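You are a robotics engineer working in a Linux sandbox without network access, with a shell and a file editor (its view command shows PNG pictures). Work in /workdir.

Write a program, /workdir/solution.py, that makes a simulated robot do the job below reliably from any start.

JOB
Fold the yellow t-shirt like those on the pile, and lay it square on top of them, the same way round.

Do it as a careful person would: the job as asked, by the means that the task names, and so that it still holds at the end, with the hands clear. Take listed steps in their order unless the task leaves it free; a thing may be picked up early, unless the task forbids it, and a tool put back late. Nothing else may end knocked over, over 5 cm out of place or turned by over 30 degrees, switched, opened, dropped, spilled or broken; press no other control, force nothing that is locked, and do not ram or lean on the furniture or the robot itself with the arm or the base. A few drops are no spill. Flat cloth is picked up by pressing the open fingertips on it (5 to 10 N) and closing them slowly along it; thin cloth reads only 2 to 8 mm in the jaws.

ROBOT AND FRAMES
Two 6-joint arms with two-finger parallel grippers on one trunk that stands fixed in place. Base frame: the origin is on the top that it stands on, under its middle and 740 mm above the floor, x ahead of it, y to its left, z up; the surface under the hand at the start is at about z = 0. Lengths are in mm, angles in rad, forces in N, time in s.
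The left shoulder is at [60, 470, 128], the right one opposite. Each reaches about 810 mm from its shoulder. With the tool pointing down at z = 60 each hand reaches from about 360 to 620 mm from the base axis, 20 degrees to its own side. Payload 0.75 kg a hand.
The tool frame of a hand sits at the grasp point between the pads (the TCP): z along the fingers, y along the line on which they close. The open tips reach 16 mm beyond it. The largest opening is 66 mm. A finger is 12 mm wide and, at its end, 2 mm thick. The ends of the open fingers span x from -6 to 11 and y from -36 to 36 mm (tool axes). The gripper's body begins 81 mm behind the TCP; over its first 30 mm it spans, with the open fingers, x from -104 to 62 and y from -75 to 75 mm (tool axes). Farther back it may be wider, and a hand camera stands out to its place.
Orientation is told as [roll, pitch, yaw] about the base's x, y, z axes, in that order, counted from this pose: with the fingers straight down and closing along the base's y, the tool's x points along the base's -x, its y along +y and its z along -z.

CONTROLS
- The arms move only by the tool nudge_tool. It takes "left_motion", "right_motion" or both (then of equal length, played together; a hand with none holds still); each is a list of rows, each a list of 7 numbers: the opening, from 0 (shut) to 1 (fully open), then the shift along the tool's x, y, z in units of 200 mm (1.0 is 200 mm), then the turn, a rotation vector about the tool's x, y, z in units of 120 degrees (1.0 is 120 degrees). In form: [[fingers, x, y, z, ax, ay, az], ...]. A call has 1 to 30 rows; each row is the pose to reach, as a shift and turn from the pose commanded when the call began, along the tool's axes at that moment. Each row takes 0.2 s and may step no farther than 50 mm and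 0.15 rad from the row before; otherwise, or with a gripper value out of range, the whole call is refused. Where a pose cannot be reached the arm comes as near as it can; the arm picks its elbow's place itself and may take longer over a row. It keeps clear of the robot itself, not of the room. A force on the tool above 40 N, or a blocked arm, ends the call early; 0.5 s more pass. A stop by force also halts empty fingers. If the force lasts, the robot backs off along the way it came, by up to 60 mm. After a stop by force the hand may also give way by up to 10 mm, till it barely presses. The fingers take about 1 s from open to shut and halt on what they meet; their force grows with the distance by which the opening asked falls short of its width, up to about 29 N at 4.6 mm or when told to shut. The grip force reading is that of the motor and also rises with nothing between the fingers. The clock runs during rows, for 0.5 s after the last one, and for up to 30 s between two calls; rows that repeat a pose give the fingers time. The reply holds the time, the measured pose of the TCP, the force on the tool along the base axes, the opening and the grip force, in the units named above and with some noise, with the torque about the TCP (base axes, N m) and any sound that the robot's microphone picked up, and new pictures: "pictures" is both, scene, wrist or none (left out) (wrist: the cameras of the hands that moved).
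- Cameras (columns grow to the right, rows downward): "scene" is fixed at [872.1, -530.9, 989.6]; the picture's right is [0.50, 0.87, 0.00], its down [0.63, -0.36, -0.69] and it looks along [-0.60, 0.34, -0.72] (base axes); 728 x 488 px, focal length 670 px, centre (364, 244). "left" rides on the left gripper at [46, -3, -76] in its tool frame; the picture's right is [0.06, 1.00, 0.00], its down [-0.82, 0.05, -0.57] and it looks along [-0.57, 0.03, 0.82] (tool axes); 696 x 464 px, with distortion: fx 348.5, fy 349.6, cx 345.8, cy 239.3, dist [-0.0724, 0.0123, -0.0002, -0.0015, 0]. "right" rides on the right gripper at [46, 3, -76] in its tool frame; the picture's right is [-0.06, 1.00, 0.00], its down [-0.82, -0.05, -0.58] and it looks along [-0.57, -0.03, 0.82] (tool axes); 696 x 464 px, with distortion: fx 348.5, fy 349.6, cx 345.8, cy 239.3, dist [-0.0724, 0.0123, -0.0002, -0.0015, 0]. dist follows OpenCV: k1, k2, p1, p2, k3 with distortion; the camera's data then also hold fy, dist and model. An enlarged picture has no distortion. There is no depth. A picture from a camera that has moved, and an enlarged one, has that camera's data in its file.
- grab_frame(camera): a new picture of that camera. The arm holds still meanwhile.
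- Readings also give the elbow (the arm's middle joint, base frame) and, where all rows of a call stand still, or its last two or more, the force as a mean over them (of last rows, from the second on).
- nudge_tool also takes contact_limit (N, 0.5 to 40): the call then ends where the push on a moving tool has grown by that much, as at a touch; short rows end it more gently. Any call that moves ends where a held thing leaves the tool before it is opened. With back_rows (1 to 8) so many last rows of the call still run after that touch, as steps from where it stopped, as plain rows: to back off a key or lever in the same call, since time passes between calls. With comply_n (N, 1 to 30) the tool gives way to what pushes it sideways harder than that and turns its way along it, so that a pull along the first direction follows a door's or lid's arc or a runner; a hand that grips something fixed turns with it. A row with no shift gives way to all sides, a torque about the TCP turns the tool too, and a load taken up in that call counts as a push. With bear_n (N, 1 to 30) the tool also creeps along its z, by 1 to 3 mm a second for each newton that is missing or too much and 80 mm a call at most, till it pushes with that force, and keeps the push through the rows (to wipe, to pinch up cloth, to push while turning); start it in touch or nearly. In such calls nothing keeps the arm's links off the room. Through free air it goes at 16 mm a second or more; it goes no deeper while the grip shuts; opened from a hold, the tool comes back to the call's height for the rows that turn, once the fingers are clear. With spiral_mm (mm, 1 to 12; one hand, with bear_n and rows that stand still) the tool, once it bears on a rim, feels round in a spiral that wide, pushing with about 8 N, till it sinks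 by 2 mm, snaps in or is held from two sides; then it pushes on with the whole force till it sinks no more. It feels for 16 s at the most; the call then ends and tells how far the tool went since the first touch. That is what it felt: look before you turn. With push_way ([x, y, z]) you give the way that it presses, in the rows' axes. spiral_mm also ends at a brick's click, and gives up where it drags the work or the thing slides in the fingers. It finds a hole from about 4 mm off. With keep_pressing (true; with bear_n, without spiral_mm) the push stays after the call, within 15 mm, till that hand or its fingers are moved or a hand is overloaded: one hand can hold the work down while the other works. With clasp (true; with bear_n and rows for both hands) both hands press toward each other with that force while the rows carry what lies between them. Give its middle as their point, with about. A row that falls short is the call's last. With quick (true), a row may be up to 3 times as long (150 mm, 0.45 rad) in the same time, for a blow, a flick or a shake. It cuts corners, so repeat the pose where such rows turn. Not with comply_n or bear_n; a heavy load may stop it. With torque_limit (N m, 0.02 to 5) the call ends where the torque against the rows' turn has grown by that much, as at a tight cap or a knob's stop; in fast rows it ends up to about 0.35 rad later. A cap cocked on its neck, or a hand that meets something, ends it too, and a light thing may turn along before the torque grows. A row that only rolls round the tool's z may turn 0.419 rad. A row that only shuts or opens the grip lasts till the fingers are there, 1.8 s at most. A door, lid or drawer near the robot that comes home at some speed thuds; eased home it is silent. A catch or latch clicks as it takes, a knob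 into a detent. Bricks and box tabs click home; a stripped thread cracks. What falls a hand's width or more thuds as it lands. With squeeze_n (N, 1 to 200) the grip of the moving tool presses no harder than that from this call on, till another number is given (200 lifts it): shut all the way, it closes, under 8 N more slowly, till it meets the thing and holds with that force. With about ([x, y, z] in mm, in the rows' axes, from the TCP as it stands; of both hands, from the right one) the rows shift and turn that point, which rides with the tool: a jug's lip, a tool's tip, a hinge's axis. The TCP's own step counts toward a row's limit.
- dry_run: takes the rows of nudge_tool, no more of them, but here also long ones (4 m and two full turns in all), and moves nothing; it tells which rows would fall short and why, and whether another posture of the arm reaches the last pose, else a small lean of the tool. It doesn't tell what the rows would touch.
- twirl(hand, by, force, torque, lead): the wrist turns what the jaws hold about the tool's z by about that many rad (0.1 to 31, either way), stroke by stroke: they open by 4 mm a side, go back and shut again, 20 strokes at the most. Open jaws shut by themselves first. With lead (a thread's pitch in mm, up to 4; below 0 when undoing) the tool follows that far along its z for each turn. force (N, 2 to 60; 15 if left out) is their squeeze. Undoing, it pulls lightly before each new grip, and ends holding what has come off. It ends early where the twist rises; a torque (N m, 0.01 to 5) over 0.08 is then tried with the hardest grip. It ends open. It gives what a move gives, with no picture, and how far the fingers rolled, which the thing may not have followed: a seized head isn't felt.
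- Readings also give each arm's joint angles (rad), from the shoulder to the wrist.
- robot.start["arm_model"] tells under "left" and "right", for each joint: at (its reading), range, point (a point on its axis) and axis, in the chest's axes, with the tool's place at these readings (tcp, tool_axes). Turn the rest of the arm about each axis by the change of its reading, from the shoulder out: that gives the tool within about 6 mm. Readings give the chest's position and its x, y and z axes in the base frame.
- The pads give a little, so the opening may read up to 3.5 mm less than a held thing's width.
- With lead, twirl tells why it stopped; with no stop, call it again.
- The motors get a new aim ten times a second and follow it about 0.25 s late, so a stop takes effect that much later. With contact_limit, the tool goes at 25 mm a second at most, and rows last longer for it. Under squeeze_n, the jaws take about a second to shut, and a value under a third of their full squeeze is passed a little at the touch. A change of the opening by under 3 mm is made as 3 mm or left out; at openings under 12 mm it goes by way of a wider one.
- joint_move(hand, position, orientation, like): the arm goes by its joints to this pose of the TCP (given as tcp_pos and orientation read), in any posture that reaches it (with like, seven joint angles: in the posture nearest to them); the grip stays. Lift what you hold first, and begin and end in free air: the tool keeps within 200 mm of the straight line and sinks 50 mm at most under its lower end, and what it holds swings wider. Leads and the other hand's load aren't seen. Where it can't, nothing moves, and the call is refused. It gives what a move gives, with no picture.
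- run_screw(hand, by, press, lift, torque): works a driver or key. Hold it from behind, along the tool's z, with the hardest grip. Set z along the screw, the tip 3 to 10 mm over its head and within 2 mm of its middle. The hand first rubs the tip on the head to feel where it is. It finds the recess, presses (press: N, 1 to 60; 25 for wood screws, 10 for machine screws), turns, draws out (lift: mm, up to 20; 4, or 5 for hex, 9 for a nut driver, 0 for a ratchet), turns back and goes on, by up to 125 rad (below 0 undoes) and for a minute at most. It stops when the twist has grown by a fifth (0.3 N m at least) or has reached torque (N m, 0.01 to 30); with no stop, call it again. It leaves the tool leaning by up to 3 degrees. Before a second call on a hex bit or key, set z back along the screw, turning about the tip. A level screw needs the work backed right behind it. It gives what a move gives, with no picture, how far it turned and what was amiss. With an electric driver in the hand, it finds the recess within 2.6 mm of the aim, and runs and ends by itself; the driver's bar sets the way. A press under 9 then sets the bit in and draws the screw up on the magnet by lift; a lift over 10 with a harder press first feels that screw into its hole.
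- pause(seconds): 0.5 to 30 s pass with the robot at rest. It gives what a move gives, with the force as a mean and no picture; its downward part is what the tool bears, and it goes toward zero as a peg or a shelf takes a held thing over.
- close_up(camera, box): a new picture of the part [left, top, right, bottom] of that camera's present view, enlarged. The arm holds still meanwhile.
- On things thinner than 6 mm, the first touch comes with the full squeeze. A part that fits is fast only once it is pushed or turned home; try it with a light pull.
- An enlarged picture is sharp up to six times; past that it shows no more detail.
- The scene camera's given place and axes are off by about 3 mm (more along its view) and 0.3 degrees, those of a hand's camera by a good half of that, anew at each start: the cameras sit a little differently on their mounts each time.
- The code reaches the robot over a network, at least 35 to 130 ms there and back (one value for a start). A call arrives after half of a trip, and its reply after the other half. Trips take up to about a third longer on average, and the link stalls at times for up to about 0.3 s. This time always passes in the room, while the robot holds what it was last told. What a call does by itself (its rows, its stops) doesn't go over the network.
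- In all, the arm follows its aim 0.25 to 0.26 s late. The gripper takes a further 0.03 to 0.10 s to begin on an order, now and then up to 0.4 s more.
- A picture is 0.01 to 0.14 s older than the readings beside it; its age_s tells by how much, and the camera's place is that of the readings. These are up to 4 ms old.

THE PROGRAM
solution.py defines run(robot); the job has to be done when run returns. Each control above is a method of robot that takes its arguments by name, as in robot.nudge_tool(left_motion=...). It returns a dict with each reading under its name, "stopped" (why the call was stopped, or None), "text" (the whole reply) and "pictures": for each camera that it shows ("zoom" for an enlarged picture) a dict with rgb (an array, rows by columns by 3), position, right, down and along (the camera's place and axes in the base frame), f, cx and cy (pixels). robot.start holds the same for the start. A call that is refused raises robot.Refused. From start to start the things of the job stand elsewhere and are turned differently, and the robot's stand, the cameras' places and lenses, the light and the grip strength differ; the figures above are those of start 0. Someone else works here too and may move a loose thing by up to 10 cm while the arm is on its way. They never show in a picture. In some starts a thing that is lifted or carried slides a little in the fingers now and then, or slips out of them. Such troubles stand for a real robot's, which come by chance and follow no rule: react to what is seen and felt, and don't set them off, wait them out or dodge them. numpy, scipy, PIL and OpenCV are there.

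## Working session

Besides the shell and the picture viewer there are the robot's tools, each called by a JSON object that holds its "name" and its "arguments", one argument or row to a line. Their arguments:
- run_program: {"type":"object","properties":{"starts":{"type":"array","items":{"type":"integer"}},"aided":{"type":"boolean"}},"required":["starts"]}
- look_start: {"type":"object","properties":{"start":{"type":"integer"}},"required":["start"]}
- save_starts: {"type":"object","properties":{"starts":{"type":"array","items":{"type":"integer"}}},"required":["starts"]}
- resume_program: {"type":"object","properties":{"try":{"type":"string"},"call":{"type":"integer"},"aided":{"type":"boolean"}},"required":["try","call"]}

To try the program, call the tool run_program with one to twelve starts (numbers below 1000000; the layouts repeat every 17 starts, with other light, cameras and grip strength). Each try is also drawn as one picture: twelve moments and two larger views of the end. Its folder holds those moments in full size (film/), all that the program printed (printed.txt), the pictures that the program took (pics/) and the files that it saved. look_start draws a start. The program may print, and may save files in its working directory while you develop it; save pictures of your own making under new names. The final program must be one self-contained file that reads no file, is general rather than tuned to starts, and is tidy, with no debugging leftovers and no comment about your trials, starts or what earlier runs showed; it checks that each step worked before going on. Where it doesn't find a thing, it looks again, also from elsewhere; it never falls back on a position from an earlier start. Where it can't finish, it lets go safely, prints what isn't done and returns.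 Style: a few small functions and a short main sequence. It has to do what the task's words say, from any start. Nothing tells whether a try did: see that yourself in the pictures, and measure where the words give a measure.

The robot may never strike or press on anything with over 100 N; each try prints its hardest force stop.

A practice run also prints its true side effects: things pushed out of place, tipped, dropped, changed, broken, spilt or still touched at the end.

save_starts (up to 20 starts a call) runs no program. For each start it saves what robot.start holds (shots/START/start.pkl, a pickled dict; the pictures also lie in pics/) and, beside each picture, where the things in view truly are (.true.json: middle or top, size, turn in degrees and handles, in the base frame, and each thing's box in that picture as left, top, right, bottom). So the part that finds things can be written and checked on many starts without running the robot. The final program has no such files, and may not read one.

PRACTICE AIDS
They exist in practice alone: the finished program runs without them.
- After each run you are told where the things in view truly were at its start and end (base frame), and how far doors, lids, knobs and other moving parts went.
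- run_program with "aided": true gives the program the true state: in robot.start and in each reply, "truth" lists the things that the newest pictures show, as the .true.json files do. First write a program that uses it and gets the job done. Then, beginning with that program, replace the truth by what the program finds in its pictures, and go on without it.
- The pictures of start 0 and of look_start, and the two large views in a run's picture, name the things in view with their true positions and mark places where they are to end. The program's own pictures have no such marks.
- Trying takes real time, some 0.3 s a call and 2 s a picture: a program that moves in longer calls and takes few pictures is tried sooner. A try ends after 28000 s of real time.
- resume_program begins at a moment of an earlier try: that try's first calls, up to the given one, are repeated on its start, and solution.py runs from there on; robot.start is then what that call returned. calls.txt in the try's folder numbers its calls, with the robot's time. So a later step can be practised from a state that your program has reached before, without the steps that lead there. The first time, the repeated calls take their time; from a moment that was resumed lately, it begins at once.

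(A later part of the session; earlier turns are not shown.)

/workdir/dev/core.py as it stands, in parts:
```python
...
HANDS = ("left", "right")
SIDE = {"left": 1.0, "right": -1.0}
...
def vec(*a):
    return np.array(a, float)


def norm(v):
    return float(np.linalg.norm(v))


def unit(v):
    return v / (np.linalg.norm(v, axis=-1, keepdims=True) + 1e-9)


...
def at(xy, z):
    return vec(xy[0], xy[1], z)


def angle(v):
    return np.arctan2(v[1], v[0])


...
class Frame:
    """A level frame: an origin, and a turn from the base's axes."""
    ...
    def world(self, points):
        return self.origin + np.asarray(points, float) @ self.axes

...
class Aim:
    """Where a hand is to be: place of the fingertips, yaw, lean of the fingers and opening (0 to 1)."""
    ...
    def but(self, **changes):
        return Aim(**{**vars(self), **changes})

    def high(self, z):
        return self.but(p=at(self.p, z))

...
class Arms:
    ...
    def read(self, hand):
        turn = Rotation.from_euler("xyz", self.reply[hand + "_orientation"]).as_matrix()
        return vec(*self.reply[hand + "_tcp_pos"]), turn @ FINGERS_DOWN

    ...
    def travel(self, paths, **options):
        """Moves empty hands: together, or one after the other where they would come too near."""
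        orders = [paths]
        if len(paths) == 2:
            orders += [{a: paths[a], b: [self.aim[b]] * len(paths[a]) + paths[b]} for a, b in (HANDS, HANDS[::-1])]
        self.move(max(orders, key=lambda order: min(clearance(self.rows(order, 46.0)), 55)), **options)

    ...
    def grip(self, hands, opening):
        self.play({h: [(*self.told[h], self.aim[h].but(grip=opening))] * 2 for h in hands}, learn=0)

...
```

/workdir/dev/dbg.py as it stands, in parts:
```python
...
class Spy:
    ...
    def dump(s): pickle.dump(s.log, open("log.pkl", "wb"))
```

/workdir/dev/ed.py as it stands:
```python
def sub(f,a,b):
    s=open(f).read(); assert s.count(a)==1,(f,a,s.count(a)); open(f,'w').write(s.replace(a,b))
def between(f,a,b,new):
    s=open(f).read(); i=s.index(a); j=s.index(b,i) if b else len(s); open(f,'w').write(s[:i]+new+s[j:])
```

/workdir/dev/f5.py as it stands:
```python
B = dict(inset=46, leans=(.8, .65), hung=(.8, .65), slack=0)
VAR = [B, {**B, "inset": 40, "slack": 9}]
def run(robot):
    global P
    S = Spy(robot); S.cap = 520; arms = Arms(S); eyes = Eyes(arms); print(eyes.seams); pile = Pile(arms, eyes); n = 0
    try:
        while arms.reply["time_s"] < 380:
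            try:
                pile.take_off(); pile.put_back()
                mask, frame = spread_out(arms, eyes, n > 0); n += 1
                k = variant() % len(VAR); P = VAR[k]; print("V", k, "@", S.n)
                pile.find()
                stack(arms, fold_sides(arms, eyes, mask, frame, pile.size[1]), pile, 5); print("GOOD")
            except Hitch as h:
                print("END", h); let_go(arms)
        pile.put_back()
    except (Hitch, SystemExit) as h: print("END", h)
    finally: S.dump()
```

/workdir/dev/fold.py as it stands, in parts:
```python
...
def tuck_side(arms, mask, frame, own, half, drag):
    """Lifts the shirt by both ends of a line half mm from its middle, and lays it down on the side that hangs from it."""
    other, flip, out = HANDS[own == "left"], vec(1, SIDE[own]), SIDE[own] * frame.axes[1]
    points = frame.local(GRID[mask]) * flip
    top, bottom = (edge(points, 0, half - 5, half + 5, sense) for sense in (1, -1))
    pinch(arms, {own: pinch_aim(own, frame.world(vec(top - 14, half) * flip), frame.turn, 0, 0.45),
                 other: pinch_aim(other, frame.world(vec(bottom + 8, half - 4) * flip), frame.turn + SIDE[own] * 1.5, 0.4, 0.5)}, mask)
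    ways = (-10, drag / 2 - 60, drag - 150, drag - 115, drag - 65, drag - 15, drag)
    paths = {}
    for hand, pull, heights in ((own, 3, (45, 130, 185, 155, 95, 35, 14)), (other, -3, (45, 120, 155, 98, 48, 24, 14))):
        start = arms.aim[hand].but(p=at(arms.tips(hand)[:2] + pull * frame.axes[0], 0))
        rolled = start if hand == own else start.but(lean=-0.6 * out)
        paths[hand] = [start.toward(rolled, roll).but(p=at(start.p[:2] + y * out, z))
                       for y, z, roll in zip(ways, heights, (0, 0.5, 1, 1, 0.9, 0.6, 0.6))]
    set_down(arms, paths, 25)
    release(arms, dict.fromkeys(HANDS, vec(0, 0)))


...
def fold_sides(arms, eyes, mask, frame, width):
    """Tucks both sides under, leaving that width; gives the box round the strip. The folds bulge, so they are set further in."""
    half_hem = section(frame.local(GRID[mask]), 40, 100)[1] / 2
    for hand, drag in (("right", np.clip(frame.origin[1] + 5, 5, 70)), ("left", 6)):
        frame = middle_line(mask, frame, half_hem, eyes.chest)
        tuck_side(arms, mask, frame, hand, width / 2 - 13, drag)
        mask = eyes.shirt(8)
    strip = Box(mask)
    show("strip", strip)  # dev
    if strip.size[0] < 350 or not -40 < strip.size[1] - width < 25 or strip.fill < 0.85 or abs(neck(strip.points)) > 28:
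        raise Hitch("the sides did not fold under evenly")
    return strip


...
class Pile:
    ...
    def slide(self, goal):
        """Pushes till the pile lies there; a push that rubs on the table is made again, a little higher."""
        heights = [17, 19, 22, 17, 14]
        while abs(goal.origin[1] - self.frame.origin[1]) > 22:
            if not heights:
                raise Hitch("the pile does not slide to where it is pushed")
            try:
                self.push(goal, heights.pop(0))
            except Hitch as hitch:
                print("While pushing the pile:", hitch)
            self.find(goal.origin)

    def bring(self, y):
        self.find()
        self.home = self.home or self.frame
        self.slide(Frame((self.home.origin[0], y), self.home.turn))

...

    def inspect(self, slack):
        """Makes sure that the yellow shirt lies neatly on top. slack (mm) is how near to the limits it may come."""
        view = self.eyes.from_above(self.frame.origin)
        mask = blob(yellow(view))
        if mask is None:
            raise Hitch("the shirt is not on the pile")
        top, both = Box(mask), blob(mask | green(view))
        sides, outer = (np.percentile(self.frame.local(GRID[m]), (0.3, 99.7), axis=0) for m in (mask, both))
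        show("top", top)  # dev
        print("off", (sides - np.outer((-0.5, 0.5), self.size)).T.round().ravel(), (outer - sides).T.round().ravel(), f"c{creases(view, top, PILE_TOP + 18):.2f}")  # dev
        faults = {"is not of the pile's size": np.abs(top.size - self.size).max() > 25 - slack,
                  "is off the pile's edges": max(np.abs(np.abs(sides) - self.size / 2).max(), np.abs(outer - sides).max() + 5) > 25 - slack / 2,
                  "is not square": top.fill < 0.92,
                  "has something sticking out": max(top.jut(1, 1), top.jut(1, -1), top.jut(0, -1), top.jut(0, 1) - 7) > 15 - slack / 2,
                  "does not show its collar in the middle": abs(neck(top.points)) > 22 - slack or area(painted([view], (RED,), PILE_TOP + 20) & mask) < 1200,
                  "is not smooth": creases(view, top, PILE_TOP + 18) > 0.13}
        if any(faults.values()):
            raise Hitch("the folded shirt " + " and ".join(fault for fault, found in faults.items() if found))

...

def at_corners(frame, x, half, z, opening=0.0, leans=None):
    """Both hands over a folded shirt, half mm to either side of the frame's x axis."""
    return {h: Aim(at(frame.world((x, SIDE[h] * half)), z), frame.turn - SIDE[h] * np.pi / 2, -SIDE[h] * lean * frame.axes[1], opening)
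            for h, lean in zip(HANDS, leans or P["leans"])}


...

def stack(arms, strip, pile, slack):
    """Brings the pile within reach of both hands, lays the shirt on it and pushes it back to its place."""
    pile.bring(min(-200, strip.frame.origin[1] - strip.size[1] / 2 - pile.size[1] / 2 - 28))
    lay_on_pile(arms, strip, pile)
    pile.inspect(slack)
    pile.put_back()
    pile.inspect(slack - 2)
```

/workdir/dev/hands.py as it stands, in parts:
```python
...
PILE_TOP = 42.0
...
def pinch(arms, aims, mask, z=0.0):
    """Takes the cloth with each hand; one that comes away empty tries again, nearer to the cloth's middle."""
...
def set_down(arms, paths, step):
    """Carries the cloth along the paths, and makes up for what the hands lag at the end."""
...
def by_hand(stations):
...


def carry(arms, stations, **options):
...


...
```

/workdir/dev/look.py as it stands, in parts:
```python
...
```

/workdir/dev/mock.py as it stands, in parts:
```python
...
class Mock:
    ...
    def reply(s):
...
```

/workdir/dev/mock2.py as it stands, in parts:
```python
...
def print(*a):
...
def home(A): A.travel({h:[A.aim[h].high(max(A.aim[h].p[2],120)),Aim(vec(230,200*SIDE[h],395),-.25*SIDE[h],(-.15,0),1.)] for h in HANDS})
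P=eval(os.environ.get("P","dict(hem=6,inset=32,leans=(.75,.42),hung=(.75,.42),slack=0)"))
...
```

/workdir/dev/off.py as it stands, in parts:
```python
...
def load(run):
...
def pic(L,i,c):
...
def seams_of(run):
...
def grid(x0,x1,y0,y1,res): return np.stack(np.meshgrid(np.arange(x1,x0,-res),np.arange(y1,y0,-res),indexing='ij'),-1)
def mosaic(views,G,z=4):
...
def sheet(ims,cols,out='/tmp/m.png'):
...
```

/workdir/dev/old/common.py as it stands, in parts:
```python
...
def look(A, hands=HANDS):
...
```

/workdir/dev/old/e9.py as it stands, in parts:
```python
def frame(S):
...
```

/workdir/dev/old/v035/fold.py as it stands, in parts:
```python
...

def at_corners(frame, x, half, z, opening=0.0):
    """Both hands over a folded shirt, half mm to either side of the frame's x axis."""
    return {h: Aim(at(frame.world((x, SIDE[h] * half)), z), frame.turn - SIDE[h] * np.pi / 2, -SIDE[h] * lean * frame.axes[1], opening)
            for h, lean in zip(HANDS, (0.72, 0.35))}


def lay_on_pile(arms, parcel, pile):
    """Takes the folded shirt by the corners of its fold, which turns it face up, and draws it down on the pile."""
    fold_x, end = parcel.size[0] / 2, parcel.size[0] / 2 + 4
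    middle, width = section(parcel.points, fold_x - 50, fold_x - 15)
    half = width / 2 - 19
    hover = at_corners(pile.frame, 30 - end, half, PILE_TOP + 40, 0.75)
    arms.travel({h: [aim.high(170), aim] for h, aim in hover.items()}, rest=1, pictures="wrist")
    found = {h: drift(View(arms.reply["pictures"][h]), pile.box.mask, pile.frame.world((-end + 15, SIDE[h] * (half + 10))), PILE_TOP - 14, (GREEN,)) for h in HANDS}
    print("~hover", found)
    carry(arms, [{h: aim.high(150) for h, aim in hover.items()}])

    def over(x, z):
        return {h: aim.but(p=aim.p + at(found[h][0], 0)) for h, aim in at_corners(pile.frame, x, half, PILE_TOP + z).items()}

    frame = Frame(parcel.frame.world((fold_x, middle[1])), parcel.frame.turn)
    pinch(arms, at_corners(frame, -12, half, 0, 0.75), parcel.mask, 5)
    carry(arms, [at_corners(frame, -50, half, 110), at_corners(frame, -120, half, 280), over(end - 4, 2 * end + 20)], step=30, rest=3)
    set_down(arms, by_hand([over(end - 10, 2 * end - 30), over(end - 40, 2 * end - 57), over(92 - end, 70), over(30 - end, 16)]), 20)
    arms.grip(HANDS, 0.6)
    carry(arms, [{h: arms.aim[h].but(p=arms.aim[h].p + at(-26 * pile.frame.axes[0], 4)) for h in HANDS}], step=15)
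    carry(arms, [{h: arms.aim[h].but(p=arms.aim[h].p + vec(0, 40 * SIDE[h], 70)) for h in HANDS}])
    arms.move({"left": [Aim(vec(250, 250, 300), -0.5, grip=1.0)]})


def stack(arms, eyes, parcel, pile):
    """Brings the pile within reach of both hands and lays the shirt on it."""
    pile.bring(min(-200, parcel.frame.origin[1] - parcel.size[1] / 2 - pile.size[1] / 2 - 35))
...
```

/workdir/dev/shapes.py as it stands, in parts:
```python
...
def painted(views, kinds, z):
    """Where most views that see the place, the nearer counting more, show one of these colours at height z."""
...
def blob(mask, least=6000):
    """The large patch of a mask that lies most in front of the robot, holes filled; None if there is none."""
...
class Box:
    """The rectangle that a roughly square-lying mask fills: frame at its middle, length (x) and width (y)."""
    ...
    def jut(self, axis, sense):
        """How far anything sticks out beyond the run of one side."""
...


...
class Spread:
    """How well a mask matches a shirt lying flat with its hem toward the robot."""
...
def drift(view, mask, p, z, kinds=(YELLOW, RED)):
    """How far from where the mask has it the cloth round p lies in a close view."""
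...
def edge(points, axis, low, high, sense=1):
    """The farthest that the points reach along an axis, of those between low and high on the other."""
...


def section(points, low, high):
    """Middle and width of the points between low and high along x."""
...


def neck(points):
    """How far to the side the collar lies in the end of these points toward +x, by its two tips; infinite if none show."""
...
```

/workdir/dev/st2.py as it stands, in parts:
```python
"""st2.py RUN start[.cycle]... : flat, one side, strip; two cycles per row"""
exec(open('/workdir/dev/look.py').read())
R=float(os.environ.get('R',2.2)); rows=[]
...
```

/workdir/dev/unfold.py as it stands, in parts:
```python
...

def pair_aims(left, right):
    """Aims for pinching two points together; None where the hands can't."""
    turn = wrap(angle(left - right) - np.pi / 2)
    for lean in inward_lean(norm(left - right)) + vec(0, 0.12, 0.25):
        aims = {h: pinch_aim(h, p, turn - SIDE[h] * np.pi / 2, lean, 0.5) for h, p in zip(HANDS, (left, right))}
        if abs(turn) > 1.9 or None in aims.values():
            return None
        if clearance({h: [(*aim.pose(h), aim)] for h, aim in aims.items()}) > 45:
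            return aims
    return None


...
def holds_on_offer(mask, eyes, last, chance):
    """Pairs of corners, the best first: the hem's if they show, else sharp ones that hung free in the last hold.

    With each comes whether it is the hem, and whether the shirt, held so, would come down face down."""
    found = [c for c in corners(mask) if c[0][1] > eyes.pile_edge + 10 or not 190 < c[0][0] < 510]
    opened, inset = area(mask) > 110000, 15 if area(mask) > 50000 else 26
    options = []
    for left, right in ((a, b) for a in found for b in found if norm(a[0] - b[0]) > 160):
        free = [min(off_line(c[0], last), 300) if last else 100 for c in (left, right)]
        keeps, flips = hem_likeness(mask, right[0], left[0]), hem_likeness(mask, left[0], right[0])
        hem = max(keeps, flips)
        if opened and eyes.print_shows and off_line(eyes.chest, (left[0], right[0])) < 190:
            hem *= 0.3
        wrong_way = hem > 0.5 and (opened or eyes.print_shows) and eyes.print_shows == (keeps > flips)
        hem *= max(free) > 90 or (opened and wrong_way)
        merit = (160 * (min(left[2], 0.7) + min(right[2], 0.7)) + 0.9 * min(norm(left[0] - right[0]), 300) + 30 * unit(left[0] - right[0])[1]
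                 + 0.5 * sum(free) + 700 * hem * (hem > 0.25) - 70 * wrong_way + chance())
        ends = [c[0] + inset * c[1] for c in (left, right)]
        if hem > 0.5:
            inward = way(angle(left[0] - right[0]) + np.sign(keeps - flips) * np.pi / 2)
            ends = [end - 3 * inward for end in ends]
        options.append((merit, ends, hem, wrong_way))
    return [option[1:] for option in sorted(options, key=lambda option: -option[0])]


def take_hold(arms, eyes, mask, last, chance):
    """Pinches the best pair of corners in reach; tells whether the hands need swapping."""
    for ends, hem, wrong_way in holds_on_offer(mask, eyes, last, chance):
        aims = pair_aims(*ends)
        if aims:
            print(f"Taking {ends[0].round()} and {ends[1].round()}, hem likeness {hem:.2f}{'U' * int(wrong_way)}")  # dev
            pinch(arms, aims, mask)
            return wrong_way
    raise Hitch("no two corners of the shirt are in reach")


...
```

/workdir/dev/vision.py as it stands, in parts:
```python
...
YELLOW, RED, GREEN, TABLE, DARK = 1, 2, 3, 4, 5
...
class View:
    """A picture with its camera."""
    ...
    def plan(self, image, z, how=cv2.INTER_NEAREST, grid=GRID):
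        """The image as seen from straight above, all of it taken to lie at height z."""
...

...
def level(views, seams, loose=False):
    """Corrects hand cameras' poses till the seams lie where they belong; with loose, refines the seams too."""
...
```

View /tmp/m.png

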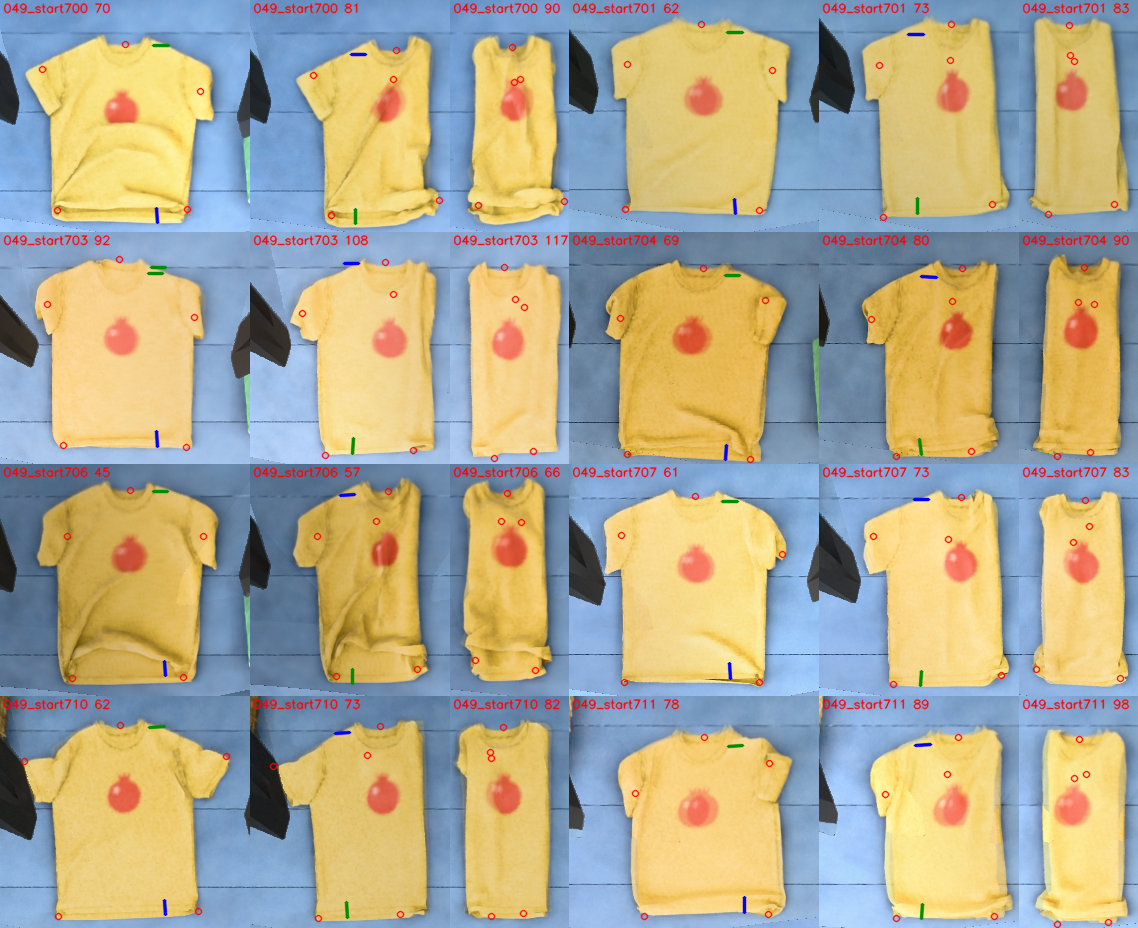

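```bash
cd /workdir/dev; sed -n '/^## strip/,/^## END/p' ../runs/049_start705/log.txt | grep -v "  Y" | cut -c1-130 | head -24; grep -h -A1 "^## strip" ../runs/049*/log.txt | grep strip | cut -c4-22 | tr '\n' ' '; echo; for d in ../runs/049*; do grep -B3 -A12 "^## strip" $d/log.txt >/dev/null; awk '/^## ~pile/{p=$0} /^## top/{print substr(p,10,34); exit}' $d/log.txt; done | tr '\n' ' '
```

```text
## strip [398. -12.] [422. 184.] -0.03 0.97 [11, 19, 3, 16] n-1
71 nudge t=175.4 w=933 | l5 [260, 383, 348] F[3, -1, 5] g64.0/0
72 nudge t=180.3 w=937 | r21 [366, -477, 415] F[4, 2, 4] g64.5/0 pictures=wrist
## ~pile [ 369. -478.] [209. 174.] -0.02 0.98 [7, 4, 1, 11] n5
73 nudge t=183.7 w=940 | r13 [367, -603, 49] F[1, 0, 2] g64.5/0
74 nudge t=184.5 w=941 | r1 [366, -601, 33] F[0, 0, 2] g64.5/0
75 nudge t=188.9 w=948 | r19 [363, -324, 33] F[-5, -3, 1] g64.5/0
76 nudge t=189.7 w=949 | r1 [367, -350, 35] F[6, 1, -3] g64.5/0
77 nudge t=193.5 w=954 | r16 [364, -226, 415] F[-4, -4, -7] g64.5/0 pictures=wrist
## ~pile [ 396. -218.] [209. 175.] -0.07 0.99 [3, 3, 2, 9] n2
78 nudge t=198.0 w=960 | l17 [325, -126, 104] F[0, -1, 2] g49.0/0 | r17 [311, -293, 101] F[0, 1, 3] g48.4/0 pictures=wrist
## ~drift [-2.  2.] 0.98
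## ~drift [-2. -8.] 0.99
79 nudge t=199.2 w=962 | l2 [324, -125, 142] F[1, -1, -4] g49.0/0 | r2 [309, -294, 158] F[1, 1, -3] g48.4/0
80 nudge t=201.5 w=966 | l8 [383, 47, 62] F[1, -1, 2] g58.9/0 | r8 [379, -63, 55] F[0, 1, 3] g60.1/0 pictures=wrist
## ~drift [0. 0.] 1.00
## ~drift [0. 0.] 1.00
81 nudge t=203.1 w=972 | l4 [385, 44, 23] F[-1, 2, 11] g59.1/0 | r4 [379, -61, 21] F[0, -1, 7] g59.8/0
82 nudge t=204.1 w=979 | l2 [386, 44, 23] F[-1, 2, 14] g59.1/0 | r2 [379, -60, 20] F[-1, -2, 12] g59.6/0
83 nudge t=209.9 w=1028 | l2 [386, 43, 23] F[0, 1, 13] g6.9/13 | r2 [383, -61, 20] F[-1, -3, 11] g6.7/22
84 nudge t=215.2 w=1089 | l26 [500, -172, 278] F[0, -3, 1] g6.4/12 | r26 [500, -281, 294] F[-8, -1, -4] g6.3/21 !! left hand out o
85 nudge t=216.0 w=1099 | l20 [500, -172, 278] F[0, 5, 2] g6.4/12 | r20 [500, -281, 294] F[-4, 0, 0] g6.3/21 !! left hand out of r
## END a hand fell short
strip [373. -13.] [ strip [402.   2.] [ strip [398.  -2.] [ strip [380. -11.] [ strip [379.  -6.] [ strip [398. -12.] [ strip [401.   8.] [ strip [384.  -7.] [ strip [395.  -7.] [ strip [387. -16.] [ strip [386.   7.] [ strip [410.  -3.] [ strip [368. -12.] [ 
[ 317. -224.] [210. 177.] 0.05 0.9 [ 315. -217.] [210. 176.] 0.12 0.9 [ 308. -214.] [213. 179.] 0.14 0.9 [ 322. -220.] [210. 173.] 0.0 1.0  [ 316. -206.] [211. 177.] 0.0 1.0  [ 313. -206.] [213. 179.] 0.12 0.9 [ 315. -220.] [211. 178.] 0.07 0.9 [ 379. -213.] [208. 175.] 0.0 1.0  [ 366. -229.] [210. 176.] 0.05 0.9 [ 324. -207.] [213. 179.] 0.02 0.9 [ 323. -235.] [213. 179.] 0.03 0.9 
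```

```bash
cd /workdir/dev; for d in ../runs/049*; do echo -n "${d: -3}: "; grep "^## ~pile" $d/log.txt | sed -E 's/## ~pile \[ *([-0-9]+)\. +([-0-9]+)\.\] \[[^]]*\] ([-0-9.]+).*/\1,\2,\3/' | awk -F, '{ if (NR==1 || ($2-p>30 || p-$2>30)) printf "%s ", $0; p=$2 }'; echo; done
```

```text
700: 318,-332,0.03 317,-224,0.05 316,-333,0.0 
701: 321,-387,0.0 315,-217,0.12 332,-387,0.03 
702: 319,-485,0.03 308,-214,0.14 335,-488,0.0 
703: 320,-331,0.0 322,-220,0.0 315,-335,-0.14 
704: 314,-327,0.02 316,-206,0.0 312,-330,-0.21 
705: 369,-479,0.02 396,-218,-0.07 388,-479,0.09 
706: 319,-334,0.0 313,-206,0.12 321,-337,0.02 
707: 319,-434,0.0 315,-220,0.07 321,-435,-0.05 
708: 365,-482,0.03 379,-213,0.0 365,-486,-0.17 
709: 366,-486,0.02 366,-229,0.05 370,-486,0.0 
710: 317,-481,0.0 324,-207,0.02 304,-490,-0.12 327,-216,0.0 
711: 319,-484,0.03 323,-235,0.03 323,-488,-0.07 
```

```bash
cd /workdir/dev; cat > pl.py <<'EOF'
"""pl.py RUN...: flats after a hem hang, with the hold's data"""
exec(open('/workdir/dev/look.py').read())
import re
out=[]
for d in sorted(sum([glob.glob(f'/workdir/runs/{r}_start*') for r in sys.argv[1:]],[])):
    L=load(d); n=0; hem=0; taut=0; se=None
    for l in open(d+'/log.txt'):
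        if re.match(r'\d+ ',l): n=int(l.split()[0])
        if l.startswith('## Taking'): hem=float(re.search(r'likeness ([\d.]+)',l)[1]); U='U' in l[-3:]
        if l.startswith('## Taut'): taut=int(l.split()[3]); gaps=[L[n][2][h+'_finger_gap'] for h in HANDS]
        m=re.match(r'## bare .*print True neck (\S+) flaw (\S+)',l)
        if m and float(m[2])<1.5 and taut:
            se=seams_of(d) if se is None else se
            vs=[View(pic(L,n,c)) for c in HANDS]; level(vs,se); mask=blob(painted(vs,(YELLOW,RED),4)); F=Spread(mask).frame
            G=F.world(grid(-20,450,-210,210,3.0)); out.append(dict(d=d[-3:],n=n,taut=taut,gaps=gaps,U=U,im=mosaic(vs,G),vs=[(v.plan(v.rgb,4,cv2.INTER_LINEAR,G),v.plan(v.kind,4,grid=G)) for v in vs])); taut=0
pickle.dump(out,open('/tmp/pl.pkl','wb')); print(len(out))
EOF
python3 pl.py 042 043 049; cat > pl2.py <<'EOF'
exec(open('/workdir/dev/look.py').read())
O=sorted(pickle.load(open('/tmp/pl.pkl','rb')),key=lambda o:o['taut']); ims=[]
for o in O:
    im=o['im'].copy(); cv2.putText(im,f"{o['d']} T{o['taut']}{'U'*o['U']}",(2,10),0,.36,(0,0,0),1,cv2.LINE_AA); cv2.putText(im,f"{o['gaps'][0]:.1f} {o['gaps'][1]:.1f}",(40,40),0,.36,(0,0,0),1,cv2.LINE_AA); ims.append(im)
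sheet(ims,10)
EOF
rm -f /tmp/m.png; python3 pl2.py
```

```text
44
```

View /tmp/m.png

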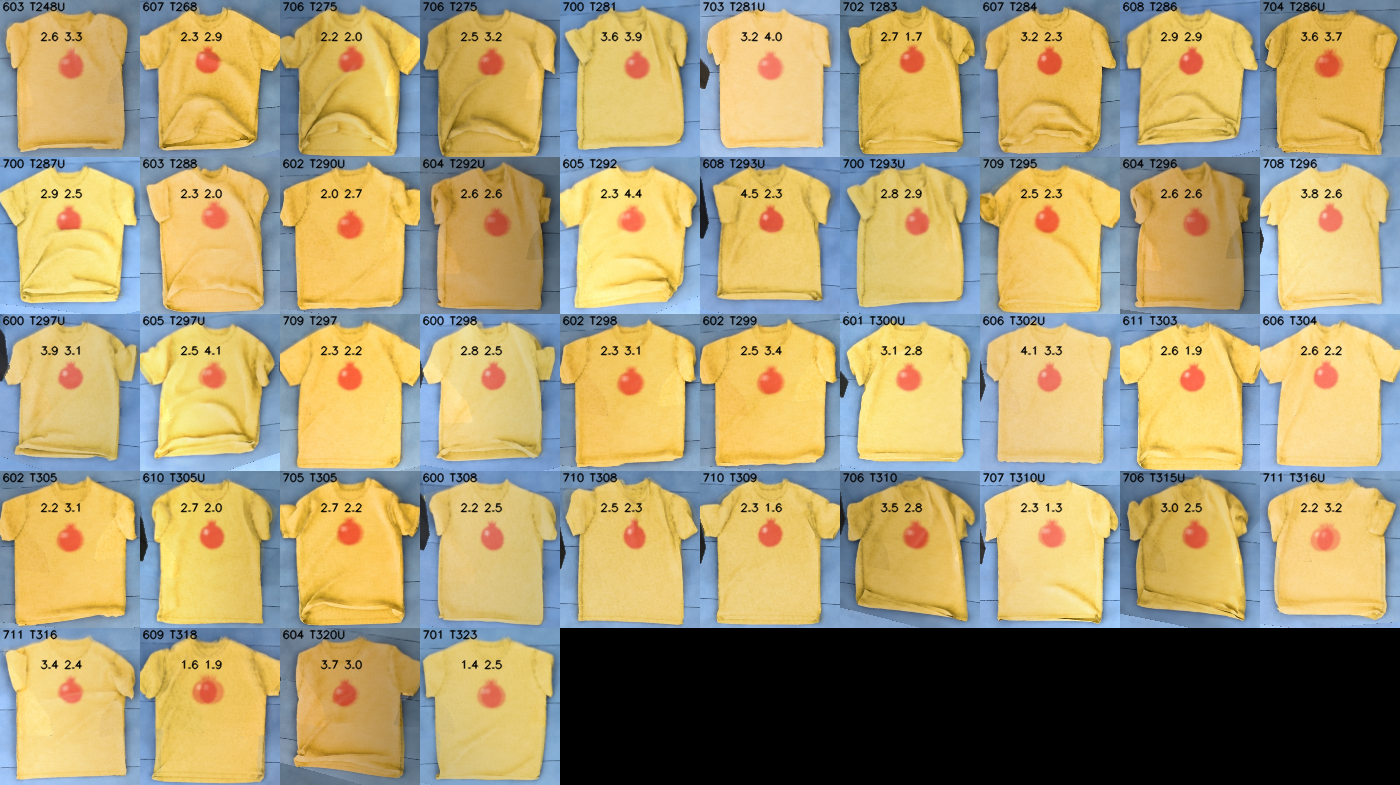

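```bash
cd /workdir/dev; cat > sh.py <<'EOF'
"""sh.py RUN: strips, collar half, from the left camera"""
exec(open('/workdir/dev/look.py').read())
import re
ims=[]
for d in sorted(sum([glob.glob(f'/workdir/runs/{r}_start*') for r in sys.argv[1:]],[])):
    L=load(d); n=0
    for l in open(d+'/log.txt'):
        if re.match(r'\d+ ',l): n=int(l.split()[0])
        if l.startswith('## strip'):
            vs=[View(pic(L,n,c)) for c in HANDS]; level(vs,seams_of(d)); b=Box(blob(painted(vs,(YELLOW,RED),8)))
            G=b.frame.world(grid(-235,235,-120,120,1.25)); im=vs[0].plan(vs[0].rgb,10,cv2.INTER_CUBIC,G)[...,::-1].copy()
            cv2.putText(im,f"{d[-3:]} {[round(b.jut(1,s)) for s in (1,-1)]} n{neck(b.points):.0f}",(3,11),0,.42,(0,0,0),1,cv2.LINE_AA); ims.append(im)
sheet(ims,7)
EOF
rm -f /tmp/m.png; python3 sh.py 049
```

```text
(no output)
```

View /tmp/m.png

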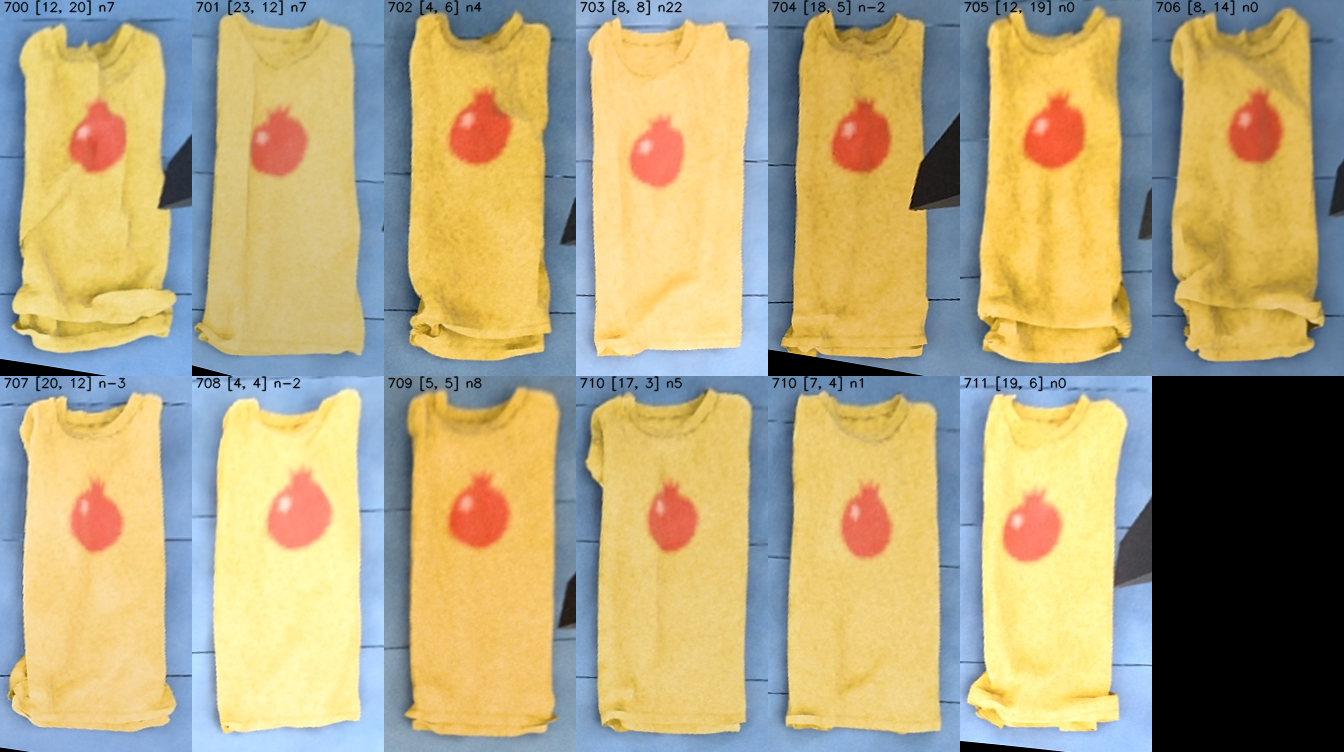

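```bash
cd /workdir/dev; cat > /tmp/e.py <<'EOF'
from ed import *
sub('fold.py','half - 4','half - P["hem"]')
sub('fold.py','drag - 150, drag - 115, drag - 65, drag - 15, drag)','drag - 155, drag - 118, drag - 68, drag - 17, drag)')
sub('fold.py','(45, 130, 185, 155, 95, 35, 14)','(45, 125, 172, 134, 80, 28, 14)')
sub('fold.py','abs(neck(strip.points)) > 28','abs(neck(strip.points)) > 19')
between('fold.py','''        self.slide(Frame((self.home.origin[0], y)''','''    def inspect(''','''        self.slide(Frame((min(self.home.origin[0], 345), y), self.home.turn))

    def put_back(self):
        """Pushes the pile home; where it arrives askew, it is pushed out a little and home again."""
        for detour in (0, 110, 110) if self.home else ():
            self.slide(Frame(self.home.origin + vec(0, detour), self.home.turn))
            self.slide(self.home)
            if norm(self.frame.origin - self.home.origin) < 35 and abs(self.frame.turn - self.home.turn) < 0.35:
                return

''')
sub('fold.py','goal.origin[1] - self.frame.origin[1]) > 22','goal.origin[1] - self.frame.origin[1]) > 20')
between('fold.py','def at_corners(','def stack(','''def at_corners(frame, x, half, z, opening=0.0):
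    """Both hands over a folded shirt, half mm to either side of the frame's x axis."""
    return {h: Aim(at(frame.world((x, SIDE[h] * half)), z), frame.turn - SIDE[h] * np.pi / 2, -SIDE[h] * lean * frame.axes[1], opening)
            for h, lean in zip(HANDS, (0.8, 0.65))}


def lay_on_pile(arms, strip, pile):
    """Lifts the strip by two points of a line across it, so that it hangs double, and draws it down on the pile.

    While it hangs the hands are kept a little closer, lest the tucked sides swing out."""
    end = pile.size[0] / 2
    fold_x = edge(strip.points, 0, -80, 80) - 2 * end - 4
    (middle, width), (ahead, _) = (section(strip.points, fold_x + x - 20, fold_x + x + 20) for x in (0, 150))
    frame, half = Frame(strip.frame.world(middle), strip.frame.turn + angle(ahead - middle)), width / 2 - 43
    hover = at_corners(pile.frame, 30 - end, 75, PILE_TOP + 48, 0.75)
    arms.travel({h: [aim.high(170), aim] for h, aim in hover.items()}, rest=1, pictures="wrist")
    shifts = {h: drift(View(arms.reply["pictures"][h]), pile.mask, pile.frame.world((15 - end, SIDE[h] * 85)), PILE_TOP - 14, (GREEN,)) for h in HANDS}
    carry(arms, [{h: aim.high(150) for h, aim in hover.items()}])

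    def over(x, z, closer=0):
        return {h: aim.but(p=aim.p + shifts[h]) for h, aim in at_corners(pile.frame, x, half - closer, PILE_TOP + z).items()}

    pinch(arms, at_corners(frame, 0, half, 0, 0.9), strip.mask, 3)
    pile.topped = True
    carry(arms, [at_corners(frame, 0, half, 110), at_corners(frame, 0, half - 7, 280), over(end - 3, 2 * end + 20, 7)], step=30, rest=3)
    set_down(arms, by_hand([over(end - 9, 2 * end - 30, 7), over(end - 39, 2 * end - 57, 7), over(94 - end, 70), over(25 - end, 16)]), 20)
    arms.grip(HANDS, 0.6)
    carry(arms, [{h: arms.aim[h].but(p=arms.aim[h].p + at(-26 * pile.frame.axes[0], 4)) for h in HANDS}], step=15)
    carry(arms, [{h: arms.aim[h].but(p=arms.aim[h].p + vec(0, 40 * SIDE[h], 70)) for h in HANDS}])


''')
sub('unfold.py','''            ends = [end - 3 * inward for end in ends]''','''            ends = [end - 3 * inward + OUT[0] * unit(end - other) for end, other in zip(ends, ends[::-1])]''')
sub('unfold.py','''    for ends, hem, wrong_way in holds_on_offer(''','''    OUT[0] = 5 * (int(arms.reply["time_s"] * 10) % 2)  # dev
    for ends, hem, wrong_way in holds_on_offer(''')
sub('unfold.py','''hem likeness {hem:.2f}{'U' * int(wrong_way)}")''','''hem likeness {hem:.2f}{'o' * (OUT[0] > 0 and hem > .5)}{'U' * int(wrong_way)}")''')
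sub('unfold.py','def pair_aims(','OUT = [0]  # dev\ndef pair_aims(')
between('f5.py','B = dict','def run','VAR = [dict(hem=13), dict(hem=21)]\n')
sub('f5.py','S.cap = 520','S.cap = 640'); sub('f5.py','< 380','< 400')
EOF
PYTHONPATH=. python3 /tmp/e.py; python3 - <<'EOF'
s=open('/workdir/dev/unfold.py').read().replace("'o' * (OUT[0] > 0 and hem > .5)","'o' * int(OUT[0] > 0 and hem > .5)"); open('/workdir/dev/unfold.py','w').write(s)
EOF
P="dict(hem=21)" python3 mock2.py fp 2>&1 | cut -c1-150 | grep -v "^--"; rm -rf lock; mkdir lock; ./b.sh core.py vision.py shapes.py hands.py unfold.py fold.py dbg.py variant.py f5.py
```

```text
built
```

{"name": "run_program", "arguments": {
  "starts": [800,801,802,803,804,805,806,807,808,809,810,811],
  "aided": true
}}

```text
start 800: the program ran to its end; ended at 438 s after 178 calls; force stops 0; side effects: none; picture: runs/050_start800/film.png
truly, at the start (base frame, mm): yellow t-shirt middle [349.0, 70.0, 22.0], its own corners (two of the hem, then the upper outer ends) [[330.0, 18.0, 3.0], [348.0, 77.0, 2.0], [416.0, 49.0, 1.0], [237.0, 121.0, 2.0]], the middle of its top edge [357.0, 127.0, 2.0], 22% lying open; folded green t-shirt middle [371.0, -285.0, 31.0], turned -89.0 degrees; folded white t-shirt middle [370.0, -293.0, 10.0], turned -91.0 degrees
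truly, at the end (base frame, mm): yellow t-shirt middle [360.0, -307.0, 59.0], its own corners (two of the hem, then the upper outer ends) [[393.0, -310.0, 57.0], [417.0, -335.0, 48.0], [430.0, -273.0, 43.0], [419.0, -368.0, 46.0]], the middle of its top edge [466.0, -346.0, 43.0], 25% lying open; folded green t-shirt middle [367.0, -290.0, 31.0], turned -91.0 degrees; folded white t-shirt middle [368.0, -292.0, 10.0], turned -91.0 degrees

start 801: the program ran to its end; ended at 569 s after 221 calls; force stops 0; side effects: none; picture: runs/050_start801/film.png
truly, at the start (base frame, mm): yellow t-shirt middle [309.0, -148.0, 22.0], its own corners (two of the hem, then the upper outer ends) [[260.0, -175.0, 3.0], [313.0, -142.0, 2.0], [346.0, -208.0, 1.0], [258.0, -36.0, 2.0]], the middle of its top edge [353.0, -110.0, 2.0], 22% lying open; folded green t-shirt middle [321.0, -485.0, 31.0], turned -89.0 degrees
truly, at the end (base frame, mm): yellow t-shirt middle [305.0, -508.0, 60.0], its own corners (two of the hem, then the upper outer ends) [[341.0, -512.0, 50.0], [328.0, -576.0, 48.0], [358.0, -499.0, 43.0], [382.0, -526.0, 46.0]], the middle of its top edge [431.0, -513.0, 43.0], 28% lying open; folded green t-shirt middle [324.0, -488.0, 31.0], turned -98.0 degrees

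start 802: the program ran to its end; ended at 495 s after 189 calls; force stops 0; side effects: none; picture: runs/050_start802/film.png
truly, at the start (base frame, mm): yellow t-shirt middle [286.0, -7.0, 22.0], its own corners (two of the hem, then the upper outer ends) [[253.0, -51.0, 3.0], [287.0, 0.0, 2.0], [344.0, -47.0, 1.0], [194.0, 74.0, 2.0]], the middle of its top edge [310.0, 45.0, 2.0], 22% lying open; folded green t-shirt middle [321.0, -335.0, 31.0], turned -89.0 degrees; folded white t-shirt middle [320.0, -343.0, 10.0], turned -91.0 degrees; wicker basket middle [590.0, 530.0, 35.0], turned -6.0 degrees
truly, at the end (base frame, mm): yellow t-shirt middle [307.0, -340.0, 58.0], its own corners (two of the hem, then the upper outer ends) [[364.0, -336.0, 47.0], [347.0, -379.0, 43.0], [359.0, -334.0, 51.0], [372.0, -358.0, 59.0]], the middle of its top edge [415.0, -371.0, 43.0], 26% lying open; folded green t-shirt middle [319.0, -335.0, 31.0], turned -96.0 degrees; folded white t-shirt middle [320.0, -339.0, 10.0], turned -96.0 degrees

start 803: the program ran to its end; ended at 641 s after 244 calls; force stops 0; side effects: child tee is still touched; picture: runs/050_start803/film.png
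truly, at the start (base frame, mm): yellow t-shirt middle [271.0, -46.0, 22.0], its own corners (two of the hem, then the upper outer ends) [[220.0, -70.0, 3.0], [275.0, -40.0, 2.0], [304.0, -108.0, 1.0], [227.0, 69.0, 2.0]], the middle of its top edge [317.0, -11.0, 2.0], 22% lying open; folded green t-shirt middle [321.0, -385.0, 31.0], turned -89.0 degrees; folded white t-shirt middle [320.0, -393.0, 10.0], turned -91.0 degrees
truly, at the end (base frame, mm): yellow t-shirt middle [393.0, 20.0, 14.0], its own corners (two of the hem, then the upper outer ends) [[172.0, 52.0, 2.0], [229.0, -60.0, 17.0], [506.0, 42.0, 1.0], [512.0, 6.0, 6.0]], the middle of its top edge [581.0, 26.0, 9.0], 43% lying open

start 804: the program ran to its end; ended at 522 s after 205 calls; force stops 0; side effects: none; picture: runs/050_start804/film.png
truly, at the start (base frame, mm): yellow t-shirt middle [363.0, -119.0, 22.0], its own corners (two of the hem, then the upper outer ends) [[333.0, -166.0, 3.0], [363.0, -112.0, 2.0], [424.0, -153.0, 1.0], [264.0, -46.0, 2.0]], the middle of its top edge [383.0, -64.0, 2.0], 22% lying open; folded green t-shirt middle [321.0, -485.0, 31.0], turned -89.0 degrees; wicker basket middle [590.0, 380.0, 35.0], turned -6.0 degrees; folded white t-shirt middle [320.0, -493.0, 10.0], turned -91.0 degrees
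truly, at the end (base frame, mm): yellow t-shirt middle [322.0, -488.0, 57.0], its own corners (two of the hem, then the upper outer ends) [[374.0, -446.0, 44.0], [394.0, -534.0, 43.0], [365.0, -473.0, 48.0], [397.0, -515.0, 59.0]], the middle of its top edge [444.0, -503.0, 42.0], 28% lying open; folded green t-shirt middle [330.0, -488.0, 31.0], turned -89.0 degrees; folded white t-shirt middle [335.0, -488.0, 10.0], turned -89.0 degrees

start 805: the program ran to its end; ended at 640 s after 250 calls; force stops 0; side effects: none; picture: runs/050_start805/film.png
truly, at the start (base frame, mm): yellow t-shirt middle [347.0, 53.0, 22.0], its own corners (two of the hem, then the upper outer ends) [[308.0, 13.0, 3.0], [349.0, 60.0, 2.0], [400.0, 7.0, 1.0], [266.0, 145.0, 2.0]], the middle of its top edge [378.0, 102.0, 2.0], 22% lying open; folded green t-shirt middle [321.0, -335.0, 31.0], turned -89.0 degrees; folded white t-shirt middle [320.0, -343.0, 10.0], turned -91.0 degrees
truly, at the end (base frame, mm): yellow t-shirt middle [303.0, -338.0, 57.0], its own corners (two of the hem, then the upper outer ends) [[386.0, -275.0, 46.0], [302.0, -424.0, 43.0], [362.0, -392.0, 44.0], [356.0, -359.0, 44.0]], the middle of its top edge [417.0, -341.0, 43.0], 31% lying open; folded green t-shirt middle [315.0, -337.0, 31.0], turned -99.0 degrees; folded white t-shirt middle [316.0, -341.0, 10.0], turned -98.0 degrees

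start 806: the program ran to its end; ended at 546 s after 208 calls; force stops 1, the hardest at 40 N; side effects: none; picture: runs/050_start806/film.png
truly, at the start (base frame, mm): yellow t-shirt middle [311.0, -46.0, 22.0], its own corners (two of the hem, then the upper outer ends) [[278.0, -91.0, 3.0], [311.0, -39.0, 2.0], [369.0, -84.0, 1.0], [216.0, 33.0, 2.0]], the middle of its top edge [333.0, 7.0, 2.0], 21% lying open; folded green t-shirt middle [321.0, -335.0, 31.0], turned -89.0 degrees; folded white t-shirt middle [320.0, -343.0, 10.0], turned -91.0 degrees; wicker basket middle [590.0, 530.0, 35.0], turned -6.0 degrees
truly, at the end (base frame, mm): yellow t-shirt middle [315.0, -331.0, 56.0], its own corners (two of the hem, then the upper outer ends) [[360.0, -309.0, 52.0], [352.0, -379.0, 47.0], [384.0, -307.0, 42.0], [405.0, -356.0, 51.0]], the middle of its top edge [432.0, -357.0, 36.0], 29% lying open; folded green t-shirt middle [318.0, -333.0, 31.0], turned -94.0 degrees; folded white t-shirt middle [318.0, -337.0, 10.0], turned -95.0 degrees

start 807: the program ran to its end; ended at 484 s after 185 calls; force stops 0; side effects: none; picture: runs/050_start807/film.png
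truly, at the start (base frame, mm): yellow t-shirt middle [348.0, -79.0, 22.0], its own corners (two of the hem, then the upper outer ends) [[302.0, -110.0, 3.0], [351.0, -73.0, 2.0], [390.0, -135.0, 1.0], [287.0, 28.0, 2.0]], the middle of its top edge [388.0, -37.0, 2.0], 22% lying open; folded green t-shirt middle [371.0, -485.0, 31.0], turned -89.0 degrees; folded white t-shirt middle [370.0, -493.0, 10.0], turned -91.0 degrees
truly, at the end (base frame, mm): yellow t-shirt middle [350.0, -479.0, 57.0], its own corners (two of the hem, then the upper outer ends) [[405.0, -458.0, 50.0], [409.0, -537.0, 49.0], [415.0, -464.0, 43.0], [424.0, -521.0, 55.0]], the middle of its top edge [462.0, -494.0, 46.0], 28% lying open; folded green t-shirt middle [362.0, -481.0, 31.0], turned -98.0 degrees; folded white t-shirt middle [362.0, -485.0, 10.0], turned -97.0 degrees

start 808: the program ran to its end; ended at 640 s after 234 calls; force stops 0; side effects: tee pile was pushed out of place; child tee is still touched; picture: runs/050_start808/film.png
truly, at the start (base frame, mm): yellow t-shirt middle [260.0, 65.0, 22.0], its own corners (two of the hem, then the upper outer ends) [[217.0, 30.0, 3.0], [263.0, 72.0, 2.0], [308.0, 14.0, 1.0], [189.0, 166.0, 2.0]], the middle of its top edge [296.0, 111.0, 2.0], 22% lying open; folded green t-shirt middle [321.0, -335.0, 31.0], turned -89.0 degrees; folded white t-shirt middle [320.0, -343.0, 10.0], turned -91.0 degrees
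truly, at the end (base frame, mm): yellow t-shirt middle [317.0, -205.0, 57.0], its own corners (two of the hem, then the upper outer ends) [[371.0, -162.0, 47.0], [361.0, -232.0, 56.0], [375.0, -184.0, 43.0], [390.0, -246.0, 48.0]], the middle of its top edge [439.0, -204.0, 40.0], 25% lying open; folded green t-shirt middle [322.0, -202.0, 31.0], turned -88.0 degrees; folded white t-shirt middle [327.0, -206.0, 10.0], turned -88.0 degrees

start 809: the program ran to its end; ended at 641 s after 249 calls; force stops 0; side effects: none; picture: runs/050_start809/film.png
truly, at the start (base frame, mm): yellow t-shirt middle [296.0, -108.0, 22.0], its own corners (two of the hem, then the upper outer ends) [[258.0, -149.0, 3.0], [297.0, -101.0, 2.0], [349.0, -152.0, 1.0], [211.0, -19.0, 2.0]], the middle of its top edge [324.0, -58.0, 2.0], 22% lying open; folded green t-shirt middle [321.0, -435.0, 31.0], turned -89.0 degrees; folded white t-shirt middle [320.0, -443.0, 10.0], turned -91.0 degrees
truly, at the end (base frame, mm): yellow t-shirt middle [407.0, 4.0, 9.0], its own corners (two of the hem, then the upper outer ends) [[182.0, 17.0, 2.0], [182.0, -34.0, 1.0], [508.0, 30.0, 1.0], [527.0, -16.0, 5.0]], the middle of its top edge [589.0, 21.0, 4.0], 43% lying open

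start 810: the program ran to its end; ended at 624 s after 237 calls; force stops 0; side effects: none; picture: runs/050_start810/film.png
truly, at the start (base frame, mm): yellow t-shirt middle [339.0, -167.0, 22.0], its own corners (two of the hem, then the upper outer ends) [[305.0, -211.0, 3.0], [340.0, -160.0, 2.0], [397.0, -207.0, 1.0], [247.0, -85.0, 2.0]], the middle of its top edge [364.0, -115.0, 2.0], 21% lying open; folded green t-shirt middle [371.0, -485.0, 31.0], turned -89.0 degrees; folded white t-shirt middle [370.0, -493.0, 10.0], turned -91.0 degrees
truly, at the end (base frame, mm): yellow t-shirt middle [361.0, -478.0, 57.0], its own corners (two of the hem, then the upper outer ends) [[415.0, -439.0, 50.0], [412.0, -543.0, 50.0], [414.0, -478.0, 44.0], [436.0, -515.0, 49.0]], the middle of its top edge [480.0, -489.0, 43.0], 28% lying open; folded green t-shirt middle [369.0, -485.0, 31.0], turned -97.0 degrees; folded white t-shirt middle [368.0, -488.0, 10.0], turned -96.0 degrees

start 811: the program ran to its end; ended at 642 s after 252 calls; force stops 1, the hardest at 40 N; side effects: child tee is still touched; picture: runs/050_start811/film.png
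truly, at the start (base frame, mm): yellow t-shirt middle [381.0, -156.0, 22.0], its own corners (two of the hem, then the upper outer ends) [[336.0, -189.0, 3.0], [384.0, -149.0, 2.0], [425.0, -210.0, 1.0], [314.0, -52.0, 2.0]], the middle of its top edge [419.0, -112.0, 2.0], 22% lying open; folded green t-shirt middle [371.0, -485.0, 31.0], turned -89.0 degrees; folded white t-shirt middle [370.0, -493.0, 10.0], turned -91.0 degrees
truly, at the end (base frame, mm): yellow t-shirt middle [416.0, 24.0, 267.0], its own corners (two of the hem, then the upper outer ends) [[433.0, 188.0, 458.0], [399.0, -139.0, 476.0], [452.0, -113.0, 126.0], [462.0, 142.0, 127.0]], the middle of its top edge [407.0, 17.0, 67.0], 11% lying open
```

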